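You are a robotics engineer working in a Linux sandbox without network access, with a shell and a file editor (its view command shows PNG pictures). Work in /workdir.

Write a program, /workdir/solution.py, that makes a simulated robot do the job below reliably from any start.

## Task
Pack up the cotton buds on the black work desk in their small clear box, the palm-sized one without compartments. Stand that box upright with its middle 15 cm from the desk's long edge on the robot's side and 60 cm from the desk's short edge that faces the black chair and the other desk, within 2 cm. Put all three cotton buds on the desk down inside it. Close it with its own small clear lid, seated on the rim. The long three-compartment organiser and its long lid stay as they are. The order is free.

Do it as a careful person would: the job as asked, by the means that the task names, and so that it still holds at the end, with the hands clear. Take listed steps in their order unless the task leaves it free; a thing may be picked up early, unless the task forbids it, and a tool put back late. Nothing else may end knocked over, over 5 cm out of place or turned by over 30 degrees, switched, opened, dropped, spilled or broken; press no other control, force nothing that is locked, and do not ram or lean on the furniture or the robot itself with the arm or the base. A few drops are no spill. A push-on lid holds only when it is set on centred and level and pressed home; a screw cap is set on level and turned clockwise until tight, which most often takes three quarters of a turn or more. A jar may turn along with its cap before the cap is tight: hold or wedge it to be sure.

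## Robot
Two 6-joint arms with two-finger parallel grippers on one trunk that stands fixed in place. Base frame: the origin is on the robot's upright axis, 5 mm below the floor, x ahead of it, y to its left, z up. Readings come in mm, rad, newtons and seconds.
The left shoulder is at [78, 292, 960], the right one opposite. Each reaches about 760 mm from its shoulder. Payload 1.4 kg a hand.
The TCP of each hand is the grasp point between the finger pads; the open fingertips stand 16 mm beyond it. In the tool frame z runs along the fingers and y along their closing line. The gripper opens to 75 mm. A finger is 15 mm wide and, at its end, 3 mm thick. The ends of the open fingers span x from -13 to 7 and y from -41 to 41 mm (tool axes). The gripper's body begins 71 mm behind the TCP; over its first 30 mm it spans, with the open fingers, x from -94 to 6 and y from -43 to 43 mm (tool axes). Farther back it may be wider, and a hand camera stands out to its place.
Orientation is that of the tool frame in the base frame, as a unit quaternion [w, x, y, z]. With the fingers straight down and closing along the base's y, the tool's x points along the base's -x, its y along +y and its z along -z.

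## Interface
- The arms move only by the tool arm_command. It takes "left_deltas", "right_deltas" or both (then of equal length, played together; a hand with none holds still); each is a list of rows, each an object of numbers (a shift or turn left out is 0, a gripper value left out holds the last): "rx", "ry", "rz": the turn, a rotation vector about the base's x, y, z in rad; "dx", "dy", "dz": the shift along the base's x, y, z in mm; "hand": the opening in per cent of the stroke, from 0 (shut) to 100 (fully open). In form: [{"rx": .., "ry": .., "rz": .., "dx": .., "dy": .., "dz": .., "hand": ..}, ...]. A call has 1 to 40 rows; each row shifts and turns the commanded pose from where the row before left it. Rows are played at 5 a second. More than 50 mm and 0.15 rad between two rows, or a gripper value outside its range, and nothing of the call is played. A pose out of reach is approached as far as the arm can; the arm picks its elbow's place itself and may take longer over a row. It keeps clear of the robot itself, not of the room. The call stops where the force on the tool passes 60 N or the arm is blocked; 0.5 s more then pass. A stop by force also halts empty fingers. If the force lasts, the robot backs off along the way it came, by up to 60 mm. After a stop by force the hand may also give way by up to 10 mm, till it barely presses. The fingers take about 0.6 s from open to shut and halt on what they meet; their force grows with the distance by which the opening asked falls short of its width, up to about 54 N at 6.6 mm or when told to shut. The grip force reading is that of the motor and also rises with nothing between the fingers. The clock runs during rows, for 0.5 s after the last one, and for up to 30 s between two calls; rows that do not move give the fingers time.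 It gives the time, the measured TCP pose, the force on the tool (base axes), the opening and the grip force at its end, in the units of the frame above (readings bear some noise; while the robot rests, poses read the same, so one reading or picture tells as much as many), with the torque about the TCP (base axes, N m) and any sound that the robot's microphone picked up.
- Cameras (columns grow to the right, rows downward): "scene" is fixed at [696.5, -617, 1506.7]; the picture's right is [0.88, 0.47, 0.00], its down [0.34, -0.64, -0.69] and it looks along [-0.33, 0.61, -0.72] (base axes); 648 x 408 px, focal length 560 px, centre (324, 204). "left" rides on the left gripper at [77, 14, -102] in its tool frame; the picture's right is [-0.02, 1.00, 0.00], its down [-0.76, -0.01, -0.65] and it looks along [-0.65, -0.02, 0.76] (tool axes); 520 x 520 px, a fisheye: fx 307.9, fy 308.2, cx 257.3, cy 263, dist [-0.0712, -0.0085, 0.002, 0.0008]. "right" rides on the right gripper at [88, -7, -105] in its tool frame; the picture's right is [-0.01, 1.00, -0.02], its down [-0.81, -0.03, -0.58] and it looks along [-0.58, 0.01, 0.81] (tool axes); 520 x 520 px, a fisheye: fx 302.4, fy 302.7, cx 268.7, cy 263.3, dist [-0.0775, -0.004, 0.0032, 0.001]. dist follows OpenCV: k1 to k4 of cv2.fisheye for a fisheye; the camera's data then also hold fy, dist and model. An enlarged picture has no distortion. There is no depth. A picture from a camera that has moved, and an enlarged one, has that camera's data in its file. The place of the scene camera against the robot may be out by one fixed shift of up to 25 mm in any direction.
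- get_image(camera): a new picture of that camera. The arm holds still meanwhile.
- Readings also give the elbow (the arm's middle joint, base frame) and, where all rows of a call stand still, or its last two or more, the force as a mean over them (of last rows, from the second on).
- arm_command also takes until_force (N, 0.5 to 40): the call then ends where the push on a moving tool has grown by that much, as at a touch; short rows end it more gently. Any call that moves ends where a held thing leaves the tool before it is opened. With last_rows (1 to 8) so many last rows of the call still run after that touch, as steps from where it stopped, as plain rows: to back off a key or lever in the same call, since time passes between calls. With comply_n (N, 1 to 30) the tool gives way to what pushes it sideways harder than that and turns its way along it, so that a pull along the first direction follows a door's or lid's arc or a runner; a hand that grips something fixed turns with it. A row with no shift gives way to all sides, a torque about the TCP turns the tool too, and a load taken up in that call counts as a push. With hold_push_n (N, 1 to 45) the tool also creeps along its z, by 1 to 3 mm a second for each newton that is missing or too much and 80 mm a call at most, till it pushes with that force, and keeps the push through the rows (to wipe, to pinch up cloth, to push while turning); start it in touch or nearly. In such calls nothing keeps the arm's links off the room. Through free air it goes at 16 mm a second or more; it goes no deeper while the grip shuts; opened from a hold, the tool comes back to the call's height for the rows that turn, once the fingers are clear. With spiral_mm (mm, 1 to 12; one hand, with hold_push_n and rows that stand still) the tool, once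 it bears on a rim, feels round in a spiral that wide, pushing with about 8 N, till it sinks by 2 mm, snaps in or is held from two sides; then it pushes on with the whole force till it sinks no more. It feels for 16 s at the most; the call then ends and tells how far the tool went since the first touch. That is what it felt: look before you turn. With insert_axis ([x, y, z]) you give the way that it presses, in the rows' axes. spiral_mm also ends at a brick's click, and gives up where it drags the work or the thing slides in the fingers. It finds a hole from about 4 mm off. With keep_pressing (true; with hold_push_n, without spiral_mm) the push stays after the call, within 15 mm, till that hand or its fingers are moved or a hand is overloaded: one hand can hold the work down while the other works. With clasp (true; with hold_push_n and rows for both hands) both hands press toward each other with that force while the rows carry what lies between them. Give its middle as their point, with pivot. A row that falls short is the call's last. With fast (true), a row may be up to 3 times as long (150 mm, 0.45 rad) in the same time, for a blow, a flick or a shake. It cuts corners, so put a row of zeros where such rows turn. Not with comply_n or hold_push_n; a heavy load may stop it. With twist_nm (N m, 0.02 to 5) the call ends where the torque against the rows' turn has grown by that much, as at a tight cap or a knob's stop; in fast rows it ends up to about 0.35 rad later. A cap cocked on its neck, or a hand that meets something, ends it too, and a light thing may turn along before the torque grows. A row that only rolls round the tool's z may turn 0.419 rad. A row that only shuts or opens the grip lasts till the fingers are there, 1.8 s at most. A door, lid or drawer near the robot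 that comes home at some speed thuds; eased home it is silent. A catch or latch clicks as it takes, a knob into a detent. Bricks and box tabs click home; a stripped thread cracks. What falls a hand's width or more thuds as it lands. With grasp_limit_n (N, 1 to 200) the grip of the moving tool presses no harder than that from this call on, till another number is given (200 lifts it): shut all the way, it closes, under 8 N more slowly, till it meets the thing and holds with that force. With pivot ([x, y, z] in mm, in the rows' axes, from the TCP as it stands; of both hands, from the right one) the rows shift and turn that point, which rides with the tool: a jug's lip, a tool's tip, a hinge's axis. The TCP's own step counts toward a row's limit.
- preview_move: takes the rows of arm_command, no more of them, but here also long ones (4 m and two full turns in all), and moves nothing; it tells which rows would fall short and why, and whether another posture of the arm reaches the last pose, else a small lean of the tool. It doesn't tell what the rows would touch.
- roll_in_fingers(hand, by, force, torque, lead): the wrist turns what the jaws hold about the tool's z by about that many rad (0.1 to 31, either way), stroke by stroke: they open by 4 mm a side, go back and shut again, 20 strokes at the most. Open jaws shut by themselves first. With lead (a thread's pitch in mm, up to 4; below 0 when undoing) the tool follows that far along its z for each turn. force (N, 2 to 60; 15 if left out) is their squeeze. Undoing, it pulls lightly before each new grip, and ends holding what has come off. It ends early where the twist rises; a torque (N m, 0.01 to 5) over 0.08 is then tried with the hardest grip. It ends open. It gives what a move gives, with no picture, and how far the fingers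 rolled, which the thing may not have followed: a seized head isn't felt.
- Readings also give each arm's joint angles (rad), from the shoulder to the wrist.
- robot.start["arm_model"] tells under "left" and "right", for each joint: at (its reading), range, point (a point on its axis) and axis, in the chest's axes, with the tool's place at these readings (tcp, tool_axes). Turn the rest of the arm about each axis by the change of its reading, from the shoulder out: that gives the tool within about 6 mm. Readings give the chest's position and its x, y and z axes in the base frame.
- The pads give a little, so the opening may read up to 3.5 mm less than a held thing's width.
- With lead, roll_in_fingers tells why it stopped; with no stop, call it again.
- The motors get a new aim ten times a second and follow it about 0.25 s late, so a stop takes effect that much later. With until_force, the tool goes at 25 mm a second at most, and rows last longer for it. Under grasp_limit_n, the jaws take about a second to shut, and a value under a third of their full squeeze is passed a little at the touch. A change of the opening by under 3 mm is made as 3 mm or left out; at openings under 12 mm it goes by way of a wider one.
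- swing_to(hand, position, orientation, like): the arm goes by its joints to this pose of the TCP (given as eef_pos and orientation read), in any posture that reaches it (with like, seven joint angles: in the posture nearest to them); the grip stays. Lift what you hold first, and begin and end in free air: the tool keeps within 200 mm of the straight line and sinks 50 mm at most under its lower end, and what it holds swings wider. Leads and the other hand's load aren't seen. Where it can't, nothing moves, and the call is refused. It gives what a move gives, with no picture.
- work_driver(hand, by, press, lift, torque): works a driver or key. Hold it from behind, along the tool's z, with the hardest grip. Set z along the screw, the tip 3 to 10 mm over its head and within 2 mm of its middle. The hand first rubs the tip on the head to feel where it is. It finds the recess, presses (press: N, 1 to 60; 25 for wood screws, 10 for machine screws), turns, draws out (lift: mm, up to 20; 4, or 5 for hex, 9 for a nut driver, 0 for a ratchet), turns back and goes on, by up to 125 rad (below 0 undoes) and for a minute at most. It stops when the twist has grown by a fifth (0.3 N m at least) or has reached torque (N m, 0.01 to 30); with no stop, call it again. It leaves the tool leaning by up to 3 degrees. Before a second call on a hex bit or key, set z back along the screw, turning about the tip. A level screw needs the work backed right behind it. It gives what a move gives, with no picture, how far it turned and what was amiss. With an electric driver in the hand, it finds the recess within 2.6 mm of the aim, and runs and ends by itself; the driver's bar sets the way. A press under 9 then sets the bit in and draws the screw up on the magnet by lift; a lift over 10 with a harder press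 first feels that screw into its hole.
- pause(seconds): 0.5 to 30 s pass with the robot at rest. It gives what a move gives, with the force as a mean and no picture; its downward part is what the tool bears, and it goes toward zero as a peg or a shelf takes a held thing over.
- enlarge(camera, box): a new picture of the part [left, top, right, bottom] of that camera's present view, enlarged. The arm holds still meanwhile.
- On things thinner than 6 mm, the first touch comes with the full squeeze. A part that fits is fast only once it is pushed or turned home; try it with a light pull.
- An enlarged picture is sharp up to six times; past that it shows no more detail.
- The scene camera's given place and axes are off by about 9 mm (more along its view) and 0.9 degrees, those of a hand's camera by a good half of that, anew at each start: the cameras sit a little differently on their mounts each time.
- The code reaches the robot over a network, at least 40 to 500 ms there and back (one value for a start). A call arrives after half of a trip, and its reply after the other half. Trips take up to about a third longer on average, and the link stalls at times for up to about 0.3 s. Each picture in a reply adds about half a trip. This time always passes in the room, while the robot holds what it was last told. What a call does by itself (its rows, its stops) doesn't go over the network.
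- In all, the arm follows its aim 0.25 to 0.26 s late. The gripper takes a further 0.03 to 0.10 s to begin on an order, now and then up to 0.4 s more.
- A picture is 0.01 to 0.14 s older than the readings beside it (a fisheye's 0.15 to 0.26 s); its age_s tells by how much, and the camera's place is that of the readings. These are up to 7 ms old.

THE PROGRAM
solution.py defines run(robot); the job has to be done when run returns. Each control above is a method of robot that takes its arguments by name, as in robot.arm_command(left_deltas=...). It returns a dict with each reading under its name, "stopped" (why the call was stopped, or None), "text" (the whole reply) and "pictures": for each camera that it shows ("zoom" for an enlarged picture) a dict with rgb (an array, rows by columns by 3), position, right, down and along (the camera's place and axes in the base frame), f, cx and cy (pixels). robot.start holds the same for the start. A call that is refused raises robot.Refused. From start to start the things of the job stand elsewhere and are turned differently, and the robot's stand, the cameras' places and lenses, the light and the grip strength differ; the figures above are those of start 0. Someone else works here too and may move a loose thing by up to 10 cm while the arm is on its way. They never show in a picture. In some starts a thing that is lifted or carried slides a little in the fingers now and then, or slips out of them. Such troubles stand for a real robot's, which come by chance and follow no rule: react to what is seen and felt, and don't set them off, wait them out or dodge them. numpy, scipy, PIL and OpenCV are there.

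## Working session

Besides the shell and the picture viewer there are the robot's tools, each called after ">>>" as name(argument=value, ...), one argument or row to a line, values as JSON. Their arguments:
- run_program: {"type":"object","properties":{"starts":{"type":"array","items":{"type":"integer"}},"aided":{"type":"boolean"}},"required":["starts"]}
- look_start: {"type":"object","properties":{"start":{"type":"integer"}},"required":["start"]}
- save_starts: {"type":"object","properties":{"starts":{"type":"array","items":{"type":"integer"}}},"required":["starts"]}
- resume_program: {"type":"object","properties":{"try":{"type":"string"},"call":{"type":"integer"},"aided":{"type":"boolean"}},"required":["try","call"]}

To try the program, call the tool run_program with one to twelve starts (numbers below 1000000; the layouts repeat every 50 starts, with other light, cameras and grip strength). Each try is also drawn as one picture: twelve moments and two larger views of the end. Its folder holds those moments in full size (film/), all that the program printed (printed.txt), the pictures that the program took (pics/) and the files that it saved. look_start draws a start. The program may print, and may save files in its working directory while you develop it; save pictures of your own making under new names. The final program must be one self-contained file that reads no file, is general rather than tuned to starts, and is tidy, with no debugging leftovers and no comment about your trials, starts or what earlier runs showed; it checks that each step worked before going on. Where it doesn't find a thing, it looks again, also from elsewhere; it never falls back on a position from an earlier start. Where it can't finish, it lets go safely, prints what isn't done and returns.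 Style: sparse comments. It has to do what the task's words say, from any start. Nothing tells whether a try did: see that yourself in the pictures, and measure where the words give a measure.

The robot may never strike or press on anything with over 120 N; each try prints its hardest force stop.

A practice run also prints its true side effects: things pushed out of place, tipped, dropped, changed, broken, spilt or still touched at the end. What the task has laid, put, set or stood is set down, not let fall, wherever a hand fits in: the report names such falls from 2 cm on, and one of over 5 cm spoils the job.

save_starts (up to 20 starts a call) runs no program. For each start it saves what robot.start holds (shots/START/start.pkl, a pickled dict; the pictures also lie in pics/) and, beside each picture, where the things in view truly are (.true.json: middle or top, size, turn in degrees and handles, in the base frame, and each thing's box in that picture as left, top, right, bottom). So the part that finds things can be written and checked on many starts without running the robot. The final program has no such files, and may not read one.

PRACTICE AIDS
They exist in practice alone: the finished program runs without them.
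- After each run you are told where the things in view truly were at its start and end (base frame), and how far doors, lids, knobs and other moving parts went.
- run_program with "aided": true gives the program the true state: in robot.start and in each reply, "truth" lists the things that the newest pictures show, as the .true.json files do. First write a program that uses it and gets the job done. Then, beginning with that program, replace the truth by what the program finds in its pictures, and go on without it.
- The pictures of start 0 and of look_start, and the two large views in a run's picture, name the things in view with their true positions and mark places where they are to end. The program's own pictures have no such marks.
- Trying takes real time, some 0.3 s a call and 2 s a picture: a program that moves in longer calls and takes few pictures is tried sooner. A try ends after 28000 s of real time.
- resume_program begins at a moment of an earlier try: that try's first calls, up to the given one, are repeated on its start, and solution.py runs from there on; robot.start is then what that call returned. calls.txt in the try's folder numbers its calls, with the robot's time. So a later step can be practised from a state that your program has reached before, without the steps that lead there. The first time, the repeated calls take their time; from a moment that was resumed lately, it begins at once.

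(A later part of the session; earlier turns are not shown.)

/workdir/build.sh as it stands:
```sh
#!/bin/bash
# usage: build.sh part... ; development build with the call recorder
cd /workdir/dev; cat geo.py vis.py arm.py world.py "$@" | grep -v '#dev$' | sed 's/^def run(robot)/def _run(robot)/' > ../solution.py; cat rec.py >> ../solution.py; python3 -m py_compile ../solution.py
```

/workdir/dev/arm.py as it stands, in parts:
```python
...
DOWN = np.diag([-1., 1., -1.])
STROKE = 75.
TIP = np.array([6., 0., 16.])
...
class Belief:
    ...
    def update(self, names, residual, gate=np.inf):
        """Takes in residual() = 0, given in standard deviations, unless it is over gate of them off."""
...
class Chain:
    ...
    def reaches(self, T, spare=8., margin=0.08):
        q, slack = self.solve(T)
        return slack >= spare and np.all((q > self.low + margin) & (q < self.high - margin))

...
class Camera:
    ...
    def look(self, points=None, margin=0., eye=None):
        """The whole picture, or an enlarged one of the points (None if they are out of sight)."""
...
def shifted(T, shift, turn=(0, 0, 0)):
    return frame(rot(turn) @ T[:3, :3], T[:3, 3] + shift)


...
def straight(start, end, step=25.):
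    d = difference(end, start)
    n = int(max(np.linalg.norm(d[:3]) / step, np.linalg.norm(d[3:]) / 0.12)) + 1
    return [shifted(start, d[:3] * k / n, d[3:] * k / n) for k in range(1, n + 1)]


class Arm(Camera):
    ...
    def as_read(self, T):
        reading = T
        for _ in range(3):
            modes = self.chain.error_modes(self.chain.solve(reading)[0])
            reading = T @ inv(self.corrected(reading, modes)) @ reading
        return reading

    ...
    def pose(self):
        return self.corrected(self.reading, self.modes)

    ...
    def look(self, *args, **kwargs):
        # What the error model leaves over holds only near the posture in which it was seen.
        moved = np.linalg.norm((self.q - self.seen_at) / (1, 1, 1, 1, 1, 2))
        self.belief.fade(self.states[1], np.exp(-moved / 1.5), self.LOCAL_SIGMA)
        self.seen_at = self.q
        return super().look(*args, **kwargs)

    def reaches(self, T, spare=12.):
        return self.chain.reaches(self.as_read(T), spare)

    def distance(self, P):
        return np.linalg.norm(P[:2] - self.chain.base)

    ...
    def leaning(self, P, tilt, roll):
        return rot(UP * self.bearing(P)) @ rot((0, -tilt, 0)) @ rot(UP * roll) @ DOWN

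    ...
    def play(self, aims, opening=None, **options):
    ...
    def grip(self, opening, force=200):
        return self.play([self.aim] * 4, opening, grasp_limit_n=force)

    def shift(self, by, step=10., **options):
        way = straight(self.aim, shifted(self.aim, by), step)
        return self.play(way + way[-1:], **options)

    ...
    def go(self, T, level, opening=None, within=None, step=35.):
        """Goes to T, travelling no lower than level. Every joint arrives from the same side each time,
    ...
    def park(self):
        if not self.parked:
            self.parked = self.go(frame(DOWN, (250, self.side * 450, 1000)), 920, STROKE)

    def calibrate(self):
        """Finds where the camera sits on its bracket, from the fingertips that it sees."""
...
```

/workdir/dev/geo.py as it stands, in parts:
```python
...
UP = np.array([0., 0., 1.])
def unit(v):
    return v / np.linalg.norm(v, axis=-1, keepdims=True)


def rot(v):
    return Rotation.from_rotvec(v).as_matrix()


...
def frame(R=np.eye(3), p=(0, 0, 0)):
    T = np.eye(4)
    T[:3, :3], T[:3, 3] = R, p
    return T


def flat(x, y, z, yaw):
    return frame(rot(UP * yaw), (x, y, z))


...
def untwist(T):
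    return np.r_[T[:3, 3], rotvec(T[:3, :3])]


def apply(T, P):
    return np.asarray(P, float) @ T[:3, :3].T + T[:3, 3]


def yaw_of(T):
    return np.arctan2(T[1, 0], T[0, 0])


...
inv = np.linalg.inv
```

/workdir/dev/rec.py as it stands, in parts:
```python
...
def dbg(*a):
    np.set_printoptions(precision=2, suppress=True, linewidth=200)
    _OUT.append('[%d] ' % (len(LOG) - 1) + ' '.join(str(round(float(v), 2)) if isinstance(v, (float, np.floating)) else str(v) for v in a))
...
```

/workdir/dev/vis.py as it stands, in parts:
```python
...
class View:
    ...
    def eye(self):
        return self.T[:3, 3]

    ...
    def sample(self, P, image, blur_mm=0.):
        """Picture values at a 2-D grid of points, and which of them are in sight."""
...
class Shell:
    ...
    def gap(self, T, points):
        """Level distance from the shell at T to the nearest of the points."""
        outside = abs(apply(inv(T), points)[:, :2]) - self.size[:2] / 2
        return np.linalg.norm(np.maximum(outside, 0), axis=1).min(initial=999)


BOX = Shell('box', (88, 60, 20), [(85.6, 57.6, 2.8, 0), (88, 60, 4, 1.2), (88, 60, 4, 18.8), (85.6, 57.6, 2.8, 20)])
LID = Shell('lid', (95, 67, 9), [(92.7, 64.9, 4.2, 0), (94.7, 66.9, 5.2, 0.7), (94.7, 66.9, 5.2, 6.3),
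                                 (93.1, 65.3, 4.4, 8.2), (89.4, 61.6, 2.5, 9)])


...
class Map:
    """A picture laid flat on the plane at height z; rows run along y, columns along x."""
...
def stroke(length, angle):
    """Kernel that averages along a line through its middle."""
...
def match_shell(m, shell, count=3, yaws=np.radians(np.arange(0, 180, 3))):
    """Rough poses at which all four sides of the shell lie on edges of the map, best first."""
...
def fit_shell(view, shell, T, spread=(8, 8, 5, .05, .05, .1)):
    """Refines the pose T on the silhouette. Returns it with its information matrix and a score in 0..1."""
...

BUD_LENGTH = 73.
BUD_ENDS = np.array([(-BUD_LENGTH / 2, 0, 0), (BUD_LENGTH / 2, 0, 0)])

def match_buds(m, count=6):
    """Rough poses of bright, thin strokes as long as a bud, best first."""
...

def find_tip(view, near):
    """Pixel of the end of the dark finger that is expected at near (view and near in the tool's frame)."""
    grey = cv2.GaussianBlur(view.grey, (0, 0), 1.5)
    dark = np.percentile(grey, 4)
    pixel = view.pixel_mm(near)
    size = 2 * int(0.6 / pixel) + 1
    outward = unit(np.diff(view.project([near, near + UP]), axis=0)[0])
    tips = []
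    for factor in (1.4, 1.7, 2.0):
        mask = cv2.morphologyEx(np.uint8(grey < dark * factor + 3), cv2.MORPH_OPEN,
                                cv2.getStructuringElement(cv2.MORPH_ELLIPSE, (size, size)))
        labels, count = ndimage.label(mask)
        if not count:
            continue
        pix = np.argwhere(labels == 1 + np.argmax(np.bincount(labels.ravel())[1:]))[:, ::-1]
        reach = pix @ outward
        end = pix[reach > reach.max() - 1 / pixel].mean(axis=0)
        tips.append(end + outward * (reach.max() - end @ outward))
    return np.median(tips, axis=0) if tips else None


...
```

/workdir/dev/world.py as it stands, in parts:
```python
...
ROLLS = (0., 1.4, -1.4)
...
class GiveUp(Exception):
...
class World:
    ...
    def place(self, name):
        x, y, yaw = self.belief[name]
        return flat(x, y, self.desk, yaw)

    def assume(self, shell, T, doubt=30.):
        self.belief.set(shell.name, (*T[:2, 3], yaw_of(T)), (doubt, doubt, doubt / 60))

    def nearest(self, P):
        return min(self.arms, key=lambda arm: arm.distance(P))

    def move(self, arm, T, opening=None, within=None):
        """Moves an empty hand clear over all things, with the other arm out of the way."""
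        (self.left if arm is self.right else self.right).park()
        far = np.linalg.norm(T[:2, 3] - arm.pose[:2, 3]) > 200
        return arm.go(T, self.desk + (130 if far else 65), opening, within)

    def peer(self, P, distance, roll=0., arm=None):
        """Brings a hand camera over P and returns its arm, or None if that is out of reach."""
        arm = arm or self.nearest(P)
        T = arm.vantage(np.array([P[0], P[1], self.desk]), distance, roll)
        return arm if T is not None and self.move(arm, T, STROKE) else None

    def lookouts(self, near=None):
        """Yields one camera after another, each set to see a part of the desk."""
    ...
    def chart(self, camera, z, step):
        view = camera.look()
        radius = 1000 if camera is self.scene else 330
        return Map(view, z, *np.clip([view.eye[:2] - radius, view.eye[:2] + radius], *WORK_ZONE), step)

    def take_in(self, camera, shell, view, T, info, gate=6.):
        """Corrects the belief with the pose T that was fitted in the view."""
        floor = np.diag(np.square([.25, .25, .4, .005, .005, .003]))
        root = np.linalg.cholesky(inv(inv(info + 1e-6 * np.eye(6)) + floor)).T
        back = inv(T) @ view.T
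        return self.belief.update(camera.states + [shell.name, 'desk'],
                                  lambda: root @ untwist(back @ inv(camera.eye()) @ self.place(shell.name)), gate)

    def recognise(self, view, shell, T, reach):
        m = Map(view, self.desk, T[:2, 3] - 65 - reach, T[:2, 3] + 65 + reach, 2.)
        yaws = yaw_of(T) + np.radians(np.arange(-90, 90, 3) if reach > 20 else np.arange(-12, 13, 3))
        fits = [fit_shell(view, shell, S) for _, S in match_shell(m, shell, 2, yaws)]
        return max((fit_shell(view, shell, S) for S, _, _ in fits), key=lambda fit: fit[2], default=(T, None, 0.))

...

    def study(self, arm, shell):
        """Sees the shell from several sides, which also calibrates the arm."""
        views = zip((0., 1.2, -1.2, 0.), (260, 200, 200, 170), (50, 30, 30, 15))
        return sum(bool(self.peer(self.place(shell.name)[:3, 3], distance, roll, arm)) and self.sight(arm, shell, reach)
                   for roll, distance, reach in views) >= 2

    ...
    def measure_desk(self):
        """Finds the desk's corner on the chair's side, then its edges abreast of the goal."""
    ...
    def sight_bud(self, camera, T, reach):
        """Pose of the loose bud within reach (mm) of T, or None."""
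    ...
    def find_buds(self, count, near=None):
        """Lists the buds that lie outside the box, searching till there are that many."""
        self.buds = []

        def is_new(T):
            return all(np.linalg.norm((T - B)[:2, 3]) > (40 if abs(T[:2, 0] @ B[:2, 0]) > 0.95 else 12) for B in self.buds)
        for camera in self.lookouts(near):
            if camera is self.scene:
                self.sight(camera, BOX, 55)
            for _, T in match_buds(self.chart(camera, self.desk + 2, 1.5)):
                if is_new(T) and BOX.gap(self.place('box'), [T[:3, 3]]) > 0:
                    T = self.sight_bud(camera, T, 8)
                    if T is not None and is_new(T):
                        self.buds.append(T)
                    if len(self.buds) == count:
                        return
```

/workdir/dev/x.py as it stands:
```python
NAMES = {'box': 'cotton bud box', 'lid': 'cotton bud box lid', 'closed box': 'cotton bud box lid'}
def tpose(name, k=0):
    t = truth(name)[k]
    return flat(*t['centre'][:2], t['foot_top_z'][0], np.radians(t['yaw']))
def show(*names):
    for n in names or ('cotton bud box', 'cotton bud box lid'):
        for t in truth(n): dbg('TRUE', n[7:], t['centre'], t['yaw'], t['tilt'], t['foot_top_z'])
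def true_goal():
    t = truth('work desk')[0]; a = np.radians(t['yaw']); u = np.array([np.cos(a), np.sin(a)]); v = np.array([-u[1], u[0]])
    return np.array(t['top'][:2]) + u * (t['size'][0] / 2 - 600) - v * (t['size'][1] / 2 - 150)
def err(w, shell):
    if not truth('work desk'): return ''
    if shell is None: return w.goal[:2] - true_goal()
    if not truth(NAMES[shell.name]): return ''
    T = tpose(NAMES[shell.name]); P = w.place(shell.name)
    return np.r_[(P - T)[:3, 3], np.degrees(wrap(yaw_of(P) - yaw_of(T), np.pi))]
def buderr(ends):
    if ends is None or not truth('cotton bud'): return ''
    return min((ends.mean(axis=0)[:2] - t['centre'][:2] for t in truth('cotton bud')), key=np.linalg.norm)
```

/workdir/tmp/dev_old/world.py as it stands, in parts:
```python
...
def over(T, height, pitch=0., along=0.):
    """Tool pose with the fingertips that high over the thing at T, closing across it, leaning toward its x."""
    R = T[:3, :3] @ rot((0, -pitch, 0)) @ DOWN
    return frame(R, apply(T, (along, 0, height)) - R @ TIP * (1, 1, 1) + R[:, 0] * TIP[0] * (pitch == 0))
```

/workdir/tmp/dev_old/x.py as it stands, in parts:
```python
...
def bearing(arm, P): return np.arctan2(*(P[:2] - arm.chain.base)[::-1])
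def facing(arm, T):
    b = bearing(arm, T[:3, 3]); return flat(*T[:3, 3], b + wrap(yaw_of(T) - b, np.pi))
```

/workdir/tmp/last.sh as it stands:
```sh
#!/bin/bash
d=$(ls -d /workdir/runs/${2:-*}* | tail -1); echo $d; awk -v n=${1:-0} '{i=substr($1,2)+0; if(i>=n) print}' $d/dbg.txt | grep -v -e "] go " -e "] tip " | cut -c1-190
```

```bash
cd /workdir && python3 - <<'E'
s=open('dev/vis.py').read()
s=s.replace('''BUD_LENGTH = 73.
''','''def shows_rim(view, T):
    """Whether the thin bright line of an open box's rim runs round the box pose T."""
    s, ridges = np.arange(-3.6, 3.7, 0.2), []
    for k in range(4):
        x, y = np.meshgrid(BOX.size[k % 2] / 2 - 1.2 + s, np.linspace(-0.4, 0.4, 120) * BOX.size[1 - k % 2])
        grey, _ = view.sample(apply(T @ flat(0, 0, BOX.size[2], k * np.pi / 2), np.dstack([x, y, 0 * x])), view.grey, 0.2)
        level = np.log(grey.reshape(6, 20, -1).mean(axis=1) + 15)
        sides = np.maximum(level[:, s < -1.3].mean(axis=1), level[:, s > 1.3].mean(axis=1))
        ridges.append(level[:, abs(s) < 1].max(axis=1) - sides)
    dbg('   rim', np.median(ridges))
    return np.median(ridges) > 0.06


BUD_LENGTH = 73.
''')
s=s.replace('''                                 (93.1, 65.3, 4.4, 8.2), (89.4, 61.6, 2.5, 9)])
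''','''                                 (93.1, 65.3, 4.4, 8.2), (89.4, 61.6, 2.5, 9)])
''')
s=s.replace('''def find_tip(view, near):''','''def find_bud_end(view, T):
    """Where on T's x axis the bright stroke ends that runs from T toward -x, or None without a stroke."""
    s, t = np.arange(-56, -8, 0.25), np.arange(-9, 9.1, 0.25)
    grid = np.dstack(np.meshgrid(s, t) + (np.zeros((len(t), len(s))),))
    grey = cv2.GaussianBlur(view.sample(apply(T, grid), view.grey)[0], (0, 0), 1.5)
    ground = np.maximum(np.median(grey[:10], axis=0), np.median(grey[-10:], axis=0))
    height = (grey - ground)[abs(t) < 5].max(axis=0)
    typical = np.median(height[s > -22])
    labels, _ = ndimage.label(ndimage.binary_closing(height > 0.45 * typical, np.ones(7)))
    stick = labels[np.searchsorted(s, -15)]
    dbg('   stick', typical, np.median(ground))
    return s[labels == stick][0] if stick and typical > 15 else None


def find_tip(view, near):''')
open('dev/vis.py','w').write(s)

s=open('dev/world.py').read()
a=s.index("    def take_in("); b=s.index("    def study(")
s=s[:a]+'''    def take_in(self, camera, shell, view, T, info, score):
        """Corrects the belief with the pose T that was fitted in the view, unless the two disagree."""
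        floor = np.diag(np.square([.25, .25, .4, .005, .005, .003])) * max(1, 1 + 30 * (0.7 - score)) ** 2
        root = np.linalg.cholesky(inv(inv(info + 1e-6 * np.eye(6)) + floor)).T
        back = inv(T) @ view.T
        return self.belief.update(camera.states + [shell.name, 'desk'],
                                  lambda: root @ untwist(back @ inv(camera.eye()) @ self.place(shell.name)), 5)

    def sight(self, camera, shell, reach=15., view=None):
        """Looks for the shell within reach (mm) of its believed place and corrects the belief."""
        T = self.place(shell.name)
        view = view or camera.look(apply(T, shell.points), reach + 6)
        if view is None:
            return False
        S, info, score = recognise(view, shell, T, reach)
        dbg('see', camera.name, shell.name, score, untwist(inv(T) @ S) * (1, 1, 1, 57, 57, 57))
        if score < 0.45:
            return False
        if reach > 20 and camera is not self.scene:
            box = S if shell is BOX else recognise(view, BOX, S, 10)[0]
            if shows_rim(view, box) != (shell is BOX):
                return False
        if not self.take_in(camera, shell, view, S, info, score):
            dbg('   moved', self.belief.misfit)
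            self.assume(shell, S)
            if not self.take_in(camera, shell, view, S, info, score):
                self.assume(shell, T)
                return False
        dbg('   misfit', self.belief.misfit, 'err', err(self, shell))
        return True

    def inspect(self, shell, distance=280, reach=55, arm=None):
        P = self.place(shell.name)[:3, 3]
        return any((camera := self.peer(P, distance, roll, arm)) and self.sight(camera, shell, reach) for roll in ROLLS)

    def find(self, shell):
        """Searches the desk for the shell till a hand's camera confirms it."""
        near = self.place(shell.name)[:3, 3] if shell.name in self.belief else None
        refuted = []
        for camera in self.lookouts(near):
            for score, T in match_shell(self.chart(camera, self.desk, 2.5), shell, 4):
                dbg('cand', camera.name, shell.name, score, T[:2, 3], np.degrees(yaw_of(T)))
                if score > 0.5 and sum(np.linalg.norm(T[:2, 3] - P) < 35 for P in refuted) < 2:
                    self.assume(shell, T, 50)
                    if self.inspect(shell):
                        return
                    refuted.append(T[:2, 3])
        raise GiveUp(f'the {shell.name} was not found')

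'''+s[b:]
s=s.replace("for _, T in match_buds(self.chart(camera, self.desk + 2, 1.5)):\n                if is_new(T) and","for score, T in match_buds(self.chart(camera, self.desk + 2, 1.5)):\n                if score > 0.25 and is_new(T) and")
open('dev/world.py','w').write(s)

s=open('dev/vis.py').read()
s=s.replace('''def shows_rim(view, T):''','''def recognise(view, shell, T, reach):
    """The best fit of the shell within reach (mm) of T; a wide reach takes in all turns."""
    m = Map(view, T[2, 3], T[:2, 3] - 65 - reach, T[:2, 3] + 65 + reach, 2.)
    yaws = yaw_of(T) + np.radians(np.arange(-90, 90, 3) if reach > 20 else np.arange(-12, 13, 3))
    fits = [fit_shell(view, shell, fit_shell(view, shell, S)[0]) for _, S in match_shell(m, shell, 2, yaws)]
    return max(fits, key=lambda fit: fit[2], default=(T, None, 0.))


def shows_rim(view, T):''')
open('dev/vis.py','w').write(s)
E
cat > dev/job.py <<'E'
from world import *  #dev


SEATED = 15.
SLOTS = (0., 12., -12.)
BUD_OPENING = 22.
SHELL_PITCHES = (0.1, 0.2, 0.3)


def over(T, height, pitch):
    """Tool pose with the fingertips that high over the thing at T, closing across it, leaning toward its x."""
    R = T[:3, :3] @ rot((0, -pitch, 0)) @ DOWN
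    return frame(R, apply(T, (-4, 0, height)) - R @ TIP)


class Job(World):
    def __init__(self, robot):
        super().__init__(robot)
        self.holder, self.packed, self.studied = None, 0, []

    def survey(self):
        for arm in self.arms:
            views = (frame(rot(UP * turn) @ rot((0, -1.1, 0)) @ DOWN, (480, arm.side * 330, 1100)) for turn in (0, .3, -.3))
            if not any(arm.go(T, 950) and arm.calibrate() for T in views):
                raise GiveUp(f'the {arm.name} camera could not be calibrated')
            arm.park()
        self.find(BOX)
        self.acquaint(self.nearest(self.place('box')[:3, 3]))
        self.measure_desk()
        self.find(LID)

    def acquaint(self, arm):
        for _ in range(3):
            if arm in self.studied:
                return
            if self.study(arm, BOX):
                self.studied.append(arm)
            else:
                self.find(BOX)

    def obstacles(self, but):
        shells = [apply(self.place(s.name), s.footprint) for s in (BOX, LID) if s is not but]
        return np.vstack(shells + [apply(T, np.linspace(*BUD_ENDS, 5)) for T in self.buds])

    def spots(self):
        corner = self.place('corner')
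        return [corner @ flat(x, y, 0, 0) for x in range(70, 215, 20) for y in range(200, 900, 20)]

    def pitch_for(self, arm, *places):
        """The least lean with which the arm can hold a box or lid at all the places, or None."""
        return next((p for p in SHELL_PITCHES if all(arm.reaches(over(arm.facing(T), 30, p)) for T in places)), None)

    def crowding(self, shell, start, end):
        """Cost of the other things' nearness to the shell's straight way and to its end."""
        points = self.obstacles(shell)
        gaps = [shell.gap(T, points) for T in straight(start, end, 15)]
        return 15 * max(0, 45 - gaps[-1]) + 15 * max(0, 12 - min(gaps))

    def drag(self, P, to, height):
        """Slides what lies under P to there, pressing on it with the shut fingertips."""
        def tool(R, Q):
            return frame(R, np.r_[Q[:2], self.desk + height] - R @ TIP)
        for tilt, roll, arm in product(np.arange(0.1, 0.75, 0.1), ROLLS, self.arms):
            R = arm.leaning(P, tilt, roll)
            if arm.reaches(tool(R, P)) and arm.reaches(tool(R, to)):
                break
        else:
            raise GiveUp('a thing lies out of reach')
        dbg('DRAG', arm.name, tilt, roll, P[:2], to[:2])
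        self.move(arm, shifted(tool(R, P), 10 * UP), 0, within=2)
        arm.shift(-24 * UP, 3)
        end = arm.as_read(tool(R, to))
        arm.play(straight(arm.aim, shifted(end, -14 * UP), 8))
        for _ in range(3):
            dbg('   miss', (end - arm.reading)[:3, 3], arm.force)
            arm.shift((end - arm.reading)[:3, 3] * (1, 1, 0), 4)
        arm.shift((arm.reading - arm.aim)[:3, 3] * (1, 1, 0), 6)
        arm.shift(60 * UP)
        show()

    def fetch(self, shell, arm):
        """Drags the shell to where the arm can grasp it."""
        T = self.place(shell.name)
        ends = [frame(T[:3, :3], S[:3, 3]) for S in self.spots() if 330 < arm.distance(S[:3, 3]) < 480]
        end = min(ends, key=lambda S: np.linalg.norm(S - T) + self.crowding(shell, T, S))
        way = (end - T)[:3, 3]
        lead = unit(way) * (shell is LID) * 18
        self.drag(T[:3, 3] + lead, end[:3, 3] + lead, 9 if shell is LID else 2)
        self.assume(shell, end)

    def take(self, shell, arm, target):
        """Grasps the shell so that it can be set down at target. Returns its pose in the tool's frame, or None."""
        if not self.inspect(shell, 220, 40, arm):
            self.find(shell)
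            return None
        pitch = self.pitch_for(arm, self.place(shell.name), target)
        if pitch is None:
            self.fetch(shell, arm)
            return None
        self.move(arm, over(arm.facing(self.place(shell.name)), 45, pitch), STROKE)
        if not self.sight(arm, shell):
            return None
        T = arm.facing(self.place(shell.name))
        arm.go(over(T, shell.size[2] + 6, pitch), 0, within=1.2)
        arm.shift(-(shell.size[2] + 9) * UP, 2)
        self.holder = arm
        arm.grip(0, 12)
        dbg('TAKE', shell.name, arm.name, pitch, arm.width, untwist(inv(T) @ arm.pose)[:3], arm.force)
        if abs(arm.width - shell.size[1] + 1) > 3:
            self.let_go(STROKE)
            return None
        return inv(arm.pose) @ T

    def let_go(self, opening):
        arm, self.holder = self.holder, None
        arm.grip(opening)
        arm.shift(55 * UP)

    def set_down(self, opening=STROKE):
        """Lowers what is held onto the desk where it is, and lets go."""
        arm = self.holder
        arm.shift(-(arm.pose[2, 3] - self.desk - TIP[2] + 6) * UP, 3)
        self.let_go(opening)

    def bring_box(self, user):
        """Carries the box to a free place near the goal at which the user can work."""
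        T = self.place('box')
        arm = self.nearest(T[:3, 3])
        spots = sorted(self.spots(), key=lambda S: np.linalg.norm(S[:3, 3] - self.goal) + self.crowding(BOX, S, S))
        spots = [S for S in spots if self.pitch_for(arm, S) and self.pitch_for(user, S)][:25]
        end = min(spots, key=lambda S: np.linalg.norm(S[:3, 3] - self.goal) + self.crowding(BOX, T, S)
                  + 400 * max(self.pitch_for(a, S) or 0.5 for a in self.arms))
        dbg('BRING', arm.name, user.name, T[:2, 3], end[:2, 3])
        grasp = self.take(BOX, arm, end)
        if grasp is None:
            return
        tool = shifted(arm.facing(end), 14 * UP) @ inv(grasp)
        arm.shift(35 * UP)
        arm.go(tool, tool[2, 3] + 12, step=20)
        self.assume(BOX, arm.pose @ grasp)
        self.set_down()
        show()
        if not self.inspect(BOX, 220, 40, arm):
            self.find(BOX)

    def bud_grasp(self, arm, bud):
        """The bud's pose as the fingers will take it and their pitch, as upright as the reach allows, or None."""
        options = product((0.15, 0.25, 0.35, 0.45, 0.55), (0, .15, -.15, .3, -.3), (0, .2, -.2), (0, np.pi))
        for pitch, side, slack, end in sorted(options, key=lambda o: o[0] + 2 * abs(o[1]) + 2 * abs(o[2])):
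            T = bud @ flat(0, 0, 0, end + slack) @ frame(rot((side, 0, 0)))
            if np.cos(yaw_of(T) - arm.bearing(T[:3, 3])) > -0.3 and arm.reaches(over(T, 15, pitch)):
                return T, pitch
        return None

    def pick_bud(self, arm, bud):
        """Returns the held bud's pose in the tool's frame, or None."""
        for height, reach in ((35, 25), (8, 8)):
            plan = self.bud_grasp(arm, bud)
            if plan is None:
                return None
            T, pitch = plan
            dbg('PICK', arm.name, pitch, np.degrees(untwist(inv(bud) @ T)[3:]), T[2, 1])
            self.move(arm, shifted(over(T, -2, pitch), height * UP), BUD_OPENING, within=1.5 if height < 10 else None)
            bud = self.sight_bud(arm, bud, reach)
            if bud is None:
                return None
        dbg('   off', untwist(inv(T) @ bud)[:3])
        arm.shift(-16 * UP, 2)
        dbg('   down', untwist(inv(over(T, -2, pitch)) @ arm.pose)[:3], arm.force)
        self.holder = arm
        arm.grip(0, 8)
        arm.shift(45 * UP)
        dbg('   width', arm.width); show('cotton bud')
        return inv(over(np.eye(4), -2, pitch))

    def centre_bud(self, arm, grasp):
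        """Corrects the grasp by where the held bud's near end is seen; None if it is not in the fingers."""
        T = arm.pose @ grasp
        end = find_bud_end(arm.look(apply(T, [(-50, 0, 0), (-10, 0, 0)]), 10), T)
        dbg('   end', end)
        return None if end is None else grasp @ flat(end + BUD_LENGTH / 2, 0, 0, 0)

    def pack(self, arm, bud):
        grasp = self.pick_bud(arm, bud)
        if grasp is None:
            return False
        if self.centre_bud(arm, grasp) is None:
            self.set_down(BUD_OPENING)
            return False
        box = arm.facing(self.place('box'))
        side = np.sign((inv(box) @ arm.pose)[1, 3])
        hover = box @ flat(0, side * 52, 36, 0) @ inv(grasp)
        carried = arm.go(hover, hover[2, 3]) and self.sight(arm, BOX)
        grasp = self.centre_bud(arm, grasp)
        if not carried or grasp is None:
            self.set_down(BUD_OPENING)
            self.find(BOX)
            return False
        slot = arm.facing(self.place('box')) @ flat(0, SLOTS[self.packed], 28, 0)
        arm.go(slot @ inv(grasp), hover[2, 3], within=1.2)
        arm.shift(-28 * UP, 3)
        dbg('   in', untwist(inv(slot) @ arm.pose @ grasp)[:3], arm.force)
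        self.let_go(13)
        self.packed += 1
        self.inspect(BOX, 170, 15, arm); show('cotton bud', 'cotton bud box')
        return True

    def fill_box(self):
        self.find_buds(3)
        for _ in range(16):
            if self.packed == 3:
                return
            if not self.buds:
                self.find_buds(3 - self.packed)
                continue
            box = self.place('box')
            jobs = [(arm, k) for k, bud in enumerate(self.buds) for arm in self.arms
                    if arm.distance(bud[:3, 3]) < 500 or arm is self.nearest(bud[:3, 3])]
            arm, k = min(jobs, key=lambda j: j[0].distance(self.buds[j[1]][:3, 3]) + 999 * (not self.pitch_for(j[0], box)))
            if not self.pitch_for(arm, box):
                self.bring_box(arm)
                continue
            self.acquaint(arm)
            bud = self.buds.pop(k)
            seen = self.peer(bud[:3, 3], 220, 0, arm) and self.sight_bud(arm, bud, 40)
            if seen is None or not self.pack(arm, seen):
                self.find_buds(3 - self.packed, bud[:3, 3])
        raise GiveUp('not all buds are in the box')

    def set_lid_on(self, arm, grasp):
        """Centres the held lid on the box, both seen in one picture, and pushes it on."""
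        arm.shift(45 * UP)
        for _ in range(3):
            hover = arm.facing(self.place('box')) @ flat(10, 0, 40, 0) @ inv(grasp)
            if not arm.go(hover, hover[2, 3]):
                return False
            self.assume(BOX, self.place('box'), 5)
            view = arm.look(np.vstack([apply(arm.pose @ grasp, LID.points), apply(self.place('box'), BOX.points)]), 10)
            S, _, score = fit_shell(view, LID, fit_shell(view, LID, arm.pose @ grasp)[0])
            dbg('HELD', score, untwist(inv(arm.pose @ grasp) @ S) * (1, 1, 1, 57, 57, 57))
            grasp = arm.eye_mount @ inv(view.T) @ S
            if not self.sight(arm, BOX, view=view):
                return False
            box = arm.facing(self.place('box'))
            arm.go(box @ flat(0, 0, 24, 0) @ inv(grasp), 0, within=0.4)
            arm.shift(-19 * UP, 2)
            e = untwist(inv(box) @ arm.pose @ grasp)
            dbg('ON', e * (1, 1, 1, 57, 57, 57), arm.force); arm.look(); show()
            if e[2] < 18:
                return True
            arm.shift(40 * UP, 20)
        return False

    def press_lid(self, arm):
        T = arm.facing(self.place('box'))
        self.move(arm, over(T, 36, self.pitch_for(arm, T) or 0.4), 30, within=2)
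        arm.shift(-72 * UP, 4)
        dbg('PRESS', untwist(inv(T) @ arm.pose)[:3], arm.force)
        arm.shift(110 * UP)

    def lid_seated(self):
        T = shifted(self.place('box'), SEATED * UP)
        arm = self.peer(T[:3, 3], 185)
        S, _, score = recognise(arm.look(apply(T, LID.points), 20), LID, T, 15)
        e = untwist(inv(T) @ S)
        dbg('SEAT', score, e * (1, 1, 1, 57, 57, 57)); show()
        self.assume(LID, S); self.assume(BOX, S, 5)
        return abs(e[2]) < 2 and np.linalg.norm(e[3:5]) < 0.03

    def close_box(self):
        for _ in range(10):
            arm = self.nearest(self.place('lid')[:3, 3])
            if not self.pitch_for(arm, self.place('box')):
                self.bring_box(arm)
                continue
            self.acquaint(arm)
            grasp = self.take(LID, arm, self.place('box'))
            if grasp is None:
                continue
            if not self.set_lid_on(arm, grasp):
                raise GiveUp('lid')
            self.let_go(STROKE)
            self.lid_seated()
            self.press_lid(arm)
            if self.lid_seated():
                return
            raise GiveUp('lid not seated')
        raise GiveUp('the lid is not seated')

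    def place_box(self):
        for _ in range(4):
            P = self.place('box')[:3, 3]
            dbg('GOAL', P - self.goal, err(self, None))
            if np.linalg.norm(P - self.goal) < 7:
                return
            self.drag(P, self.goal, 24)
            self.assume(BOX, frame(self.place('box')[:3, :3], self.goal))
            self.lid_seated()
        raise GiveUp('the box is not at its place')


def run(robot):
    job = Job(robot)
    try:
        job.survey()
        job.fill_box()
        job.close_box()
        job.place_box()
    except GiveUp as reason:
        print('Not done:', reason)
    for arm in job.arms:
        arm.park()
E
./build.sh x.py job.py
```

```text
(no output)
```

>>> run_program(
  starts=[13,0],
  aided=true,
)

```text
start 13: the program ran to its end; ended at 596 s after 239 calls; force stops 0; side effects: sticker sheet was pushed out of place; picture: runs/018_start13/film.png
truly, at the start (base frame, mm): cotton bud box middle [376.0, -102.0, 759.0], turned 0.0 degrees; work desk top [660.0, 67.0, 749.0], turned -91.0 degrees; cotton bud middle [460.0, 134.0, 751.0], turned -8.0 degrees; cotton bud middle [363.0, 76.0, 751.0], turned -82.0 degrees; cotton bud middle [529.0, 320.0, 751.0], turned -154.0 degrees; cotton bud box lid middle [521.0, -116.0, 753.0], turned -32.0 degrees; practice tile middle [566.0, 402.0, 754.0], turned -25.0 degrees
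truly, at the end (base frame, mm): cotton bud box middle [376.0, -100.0, 759.0], turned 0.0 degrees; work desk top [660.0, 67.0, 749.0], turned -91.0 degrees; cotton bud middle [378.0, -88.0, 755.0], turned -1.0 degrees; cotton bud middle [379.0, -102.0, 755.0], turned 0.0 degrees; cotton bud middle [379.0, -113.0, 755.0], turned 179.0 degrees; cotton bud box lid middle [521.0, -116.0, 753.0], turned -32.0 degrees; nail sticker sheet middle [588.0, -308.0, 762.0], its own corners [[557.0, -309.0, 751.0], [618.0, -317.0, 749.0], [619.0, -288.0, 749.0], [557.0, -290.0, 750.0]], 40% lying open; pink bead pouch middle [738.0, -11.0, 752.0]; black bead pouch middle [753.0, -236.0, 756.0]; pearl bead pouch middle [795.0, -210.0, 752.0]
truly, parts that move: sixty second key slides from 0 (shut) to 2 (open) mm: -0 at the start, -0 to -0 on the way, -0 at the end; thirty second key slides from 0 (shut) to 2 (open) mm: -0 at the start, -0 to -0 on the way, -0 at the end
Not done: the lid is not seated

start 0: the program ran to its end; ended at 676 s after 322 calls; force stops 0; side effects: none; picture: runs/018_start0/film.png
truly, at the start (base frame, mm): cotton bud box middle [475.0, -127.0, 765.0], turned 4.0 degrees; work desk top [731.0, 139.0, 755.0], turned -87.0 degrees; cotton bud middle [407.0, 264.0, 757.0], turned -177.0 degrees; cotton bud middle [415.0, -27.0, 757.0], turned -77.0 degrees; cotton bud middle [514.0, 349.0, 757.0], turned 104.0 degrees; cotton bud box lid middle [588.0, -124.0, 760.0], turned -56.0 degrees
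truly, at the end (base frame, mm): cotton bud box middle [449.0, -4.0, 765.0], turned 3.0 degrees; work desk top [731.0, 139.0, 755.0], turned -87.0 degrees; cotton bud middle [407.0, 264.0, 757.0], turned -177.0 degrees; cotton bud middle [451.0, -5.0, 761.0], turned -177.0 degrees; cotton bud middle [514.0, 349.0, 757.0], turned 104.0 degrees; cotton bud box lid middle [588.0, -124.0, 760.0], turned -56.0 degrees; practice tile middle [598.0, 455.0, 760.0], turned 40.0 degrees
truly, parts that move: sixty second key slides from 0 (shut) to 2 (open) mm: -0 at the start, -0 to -0 on the way, -0 at the end
Not done: not all buds are in the box
```

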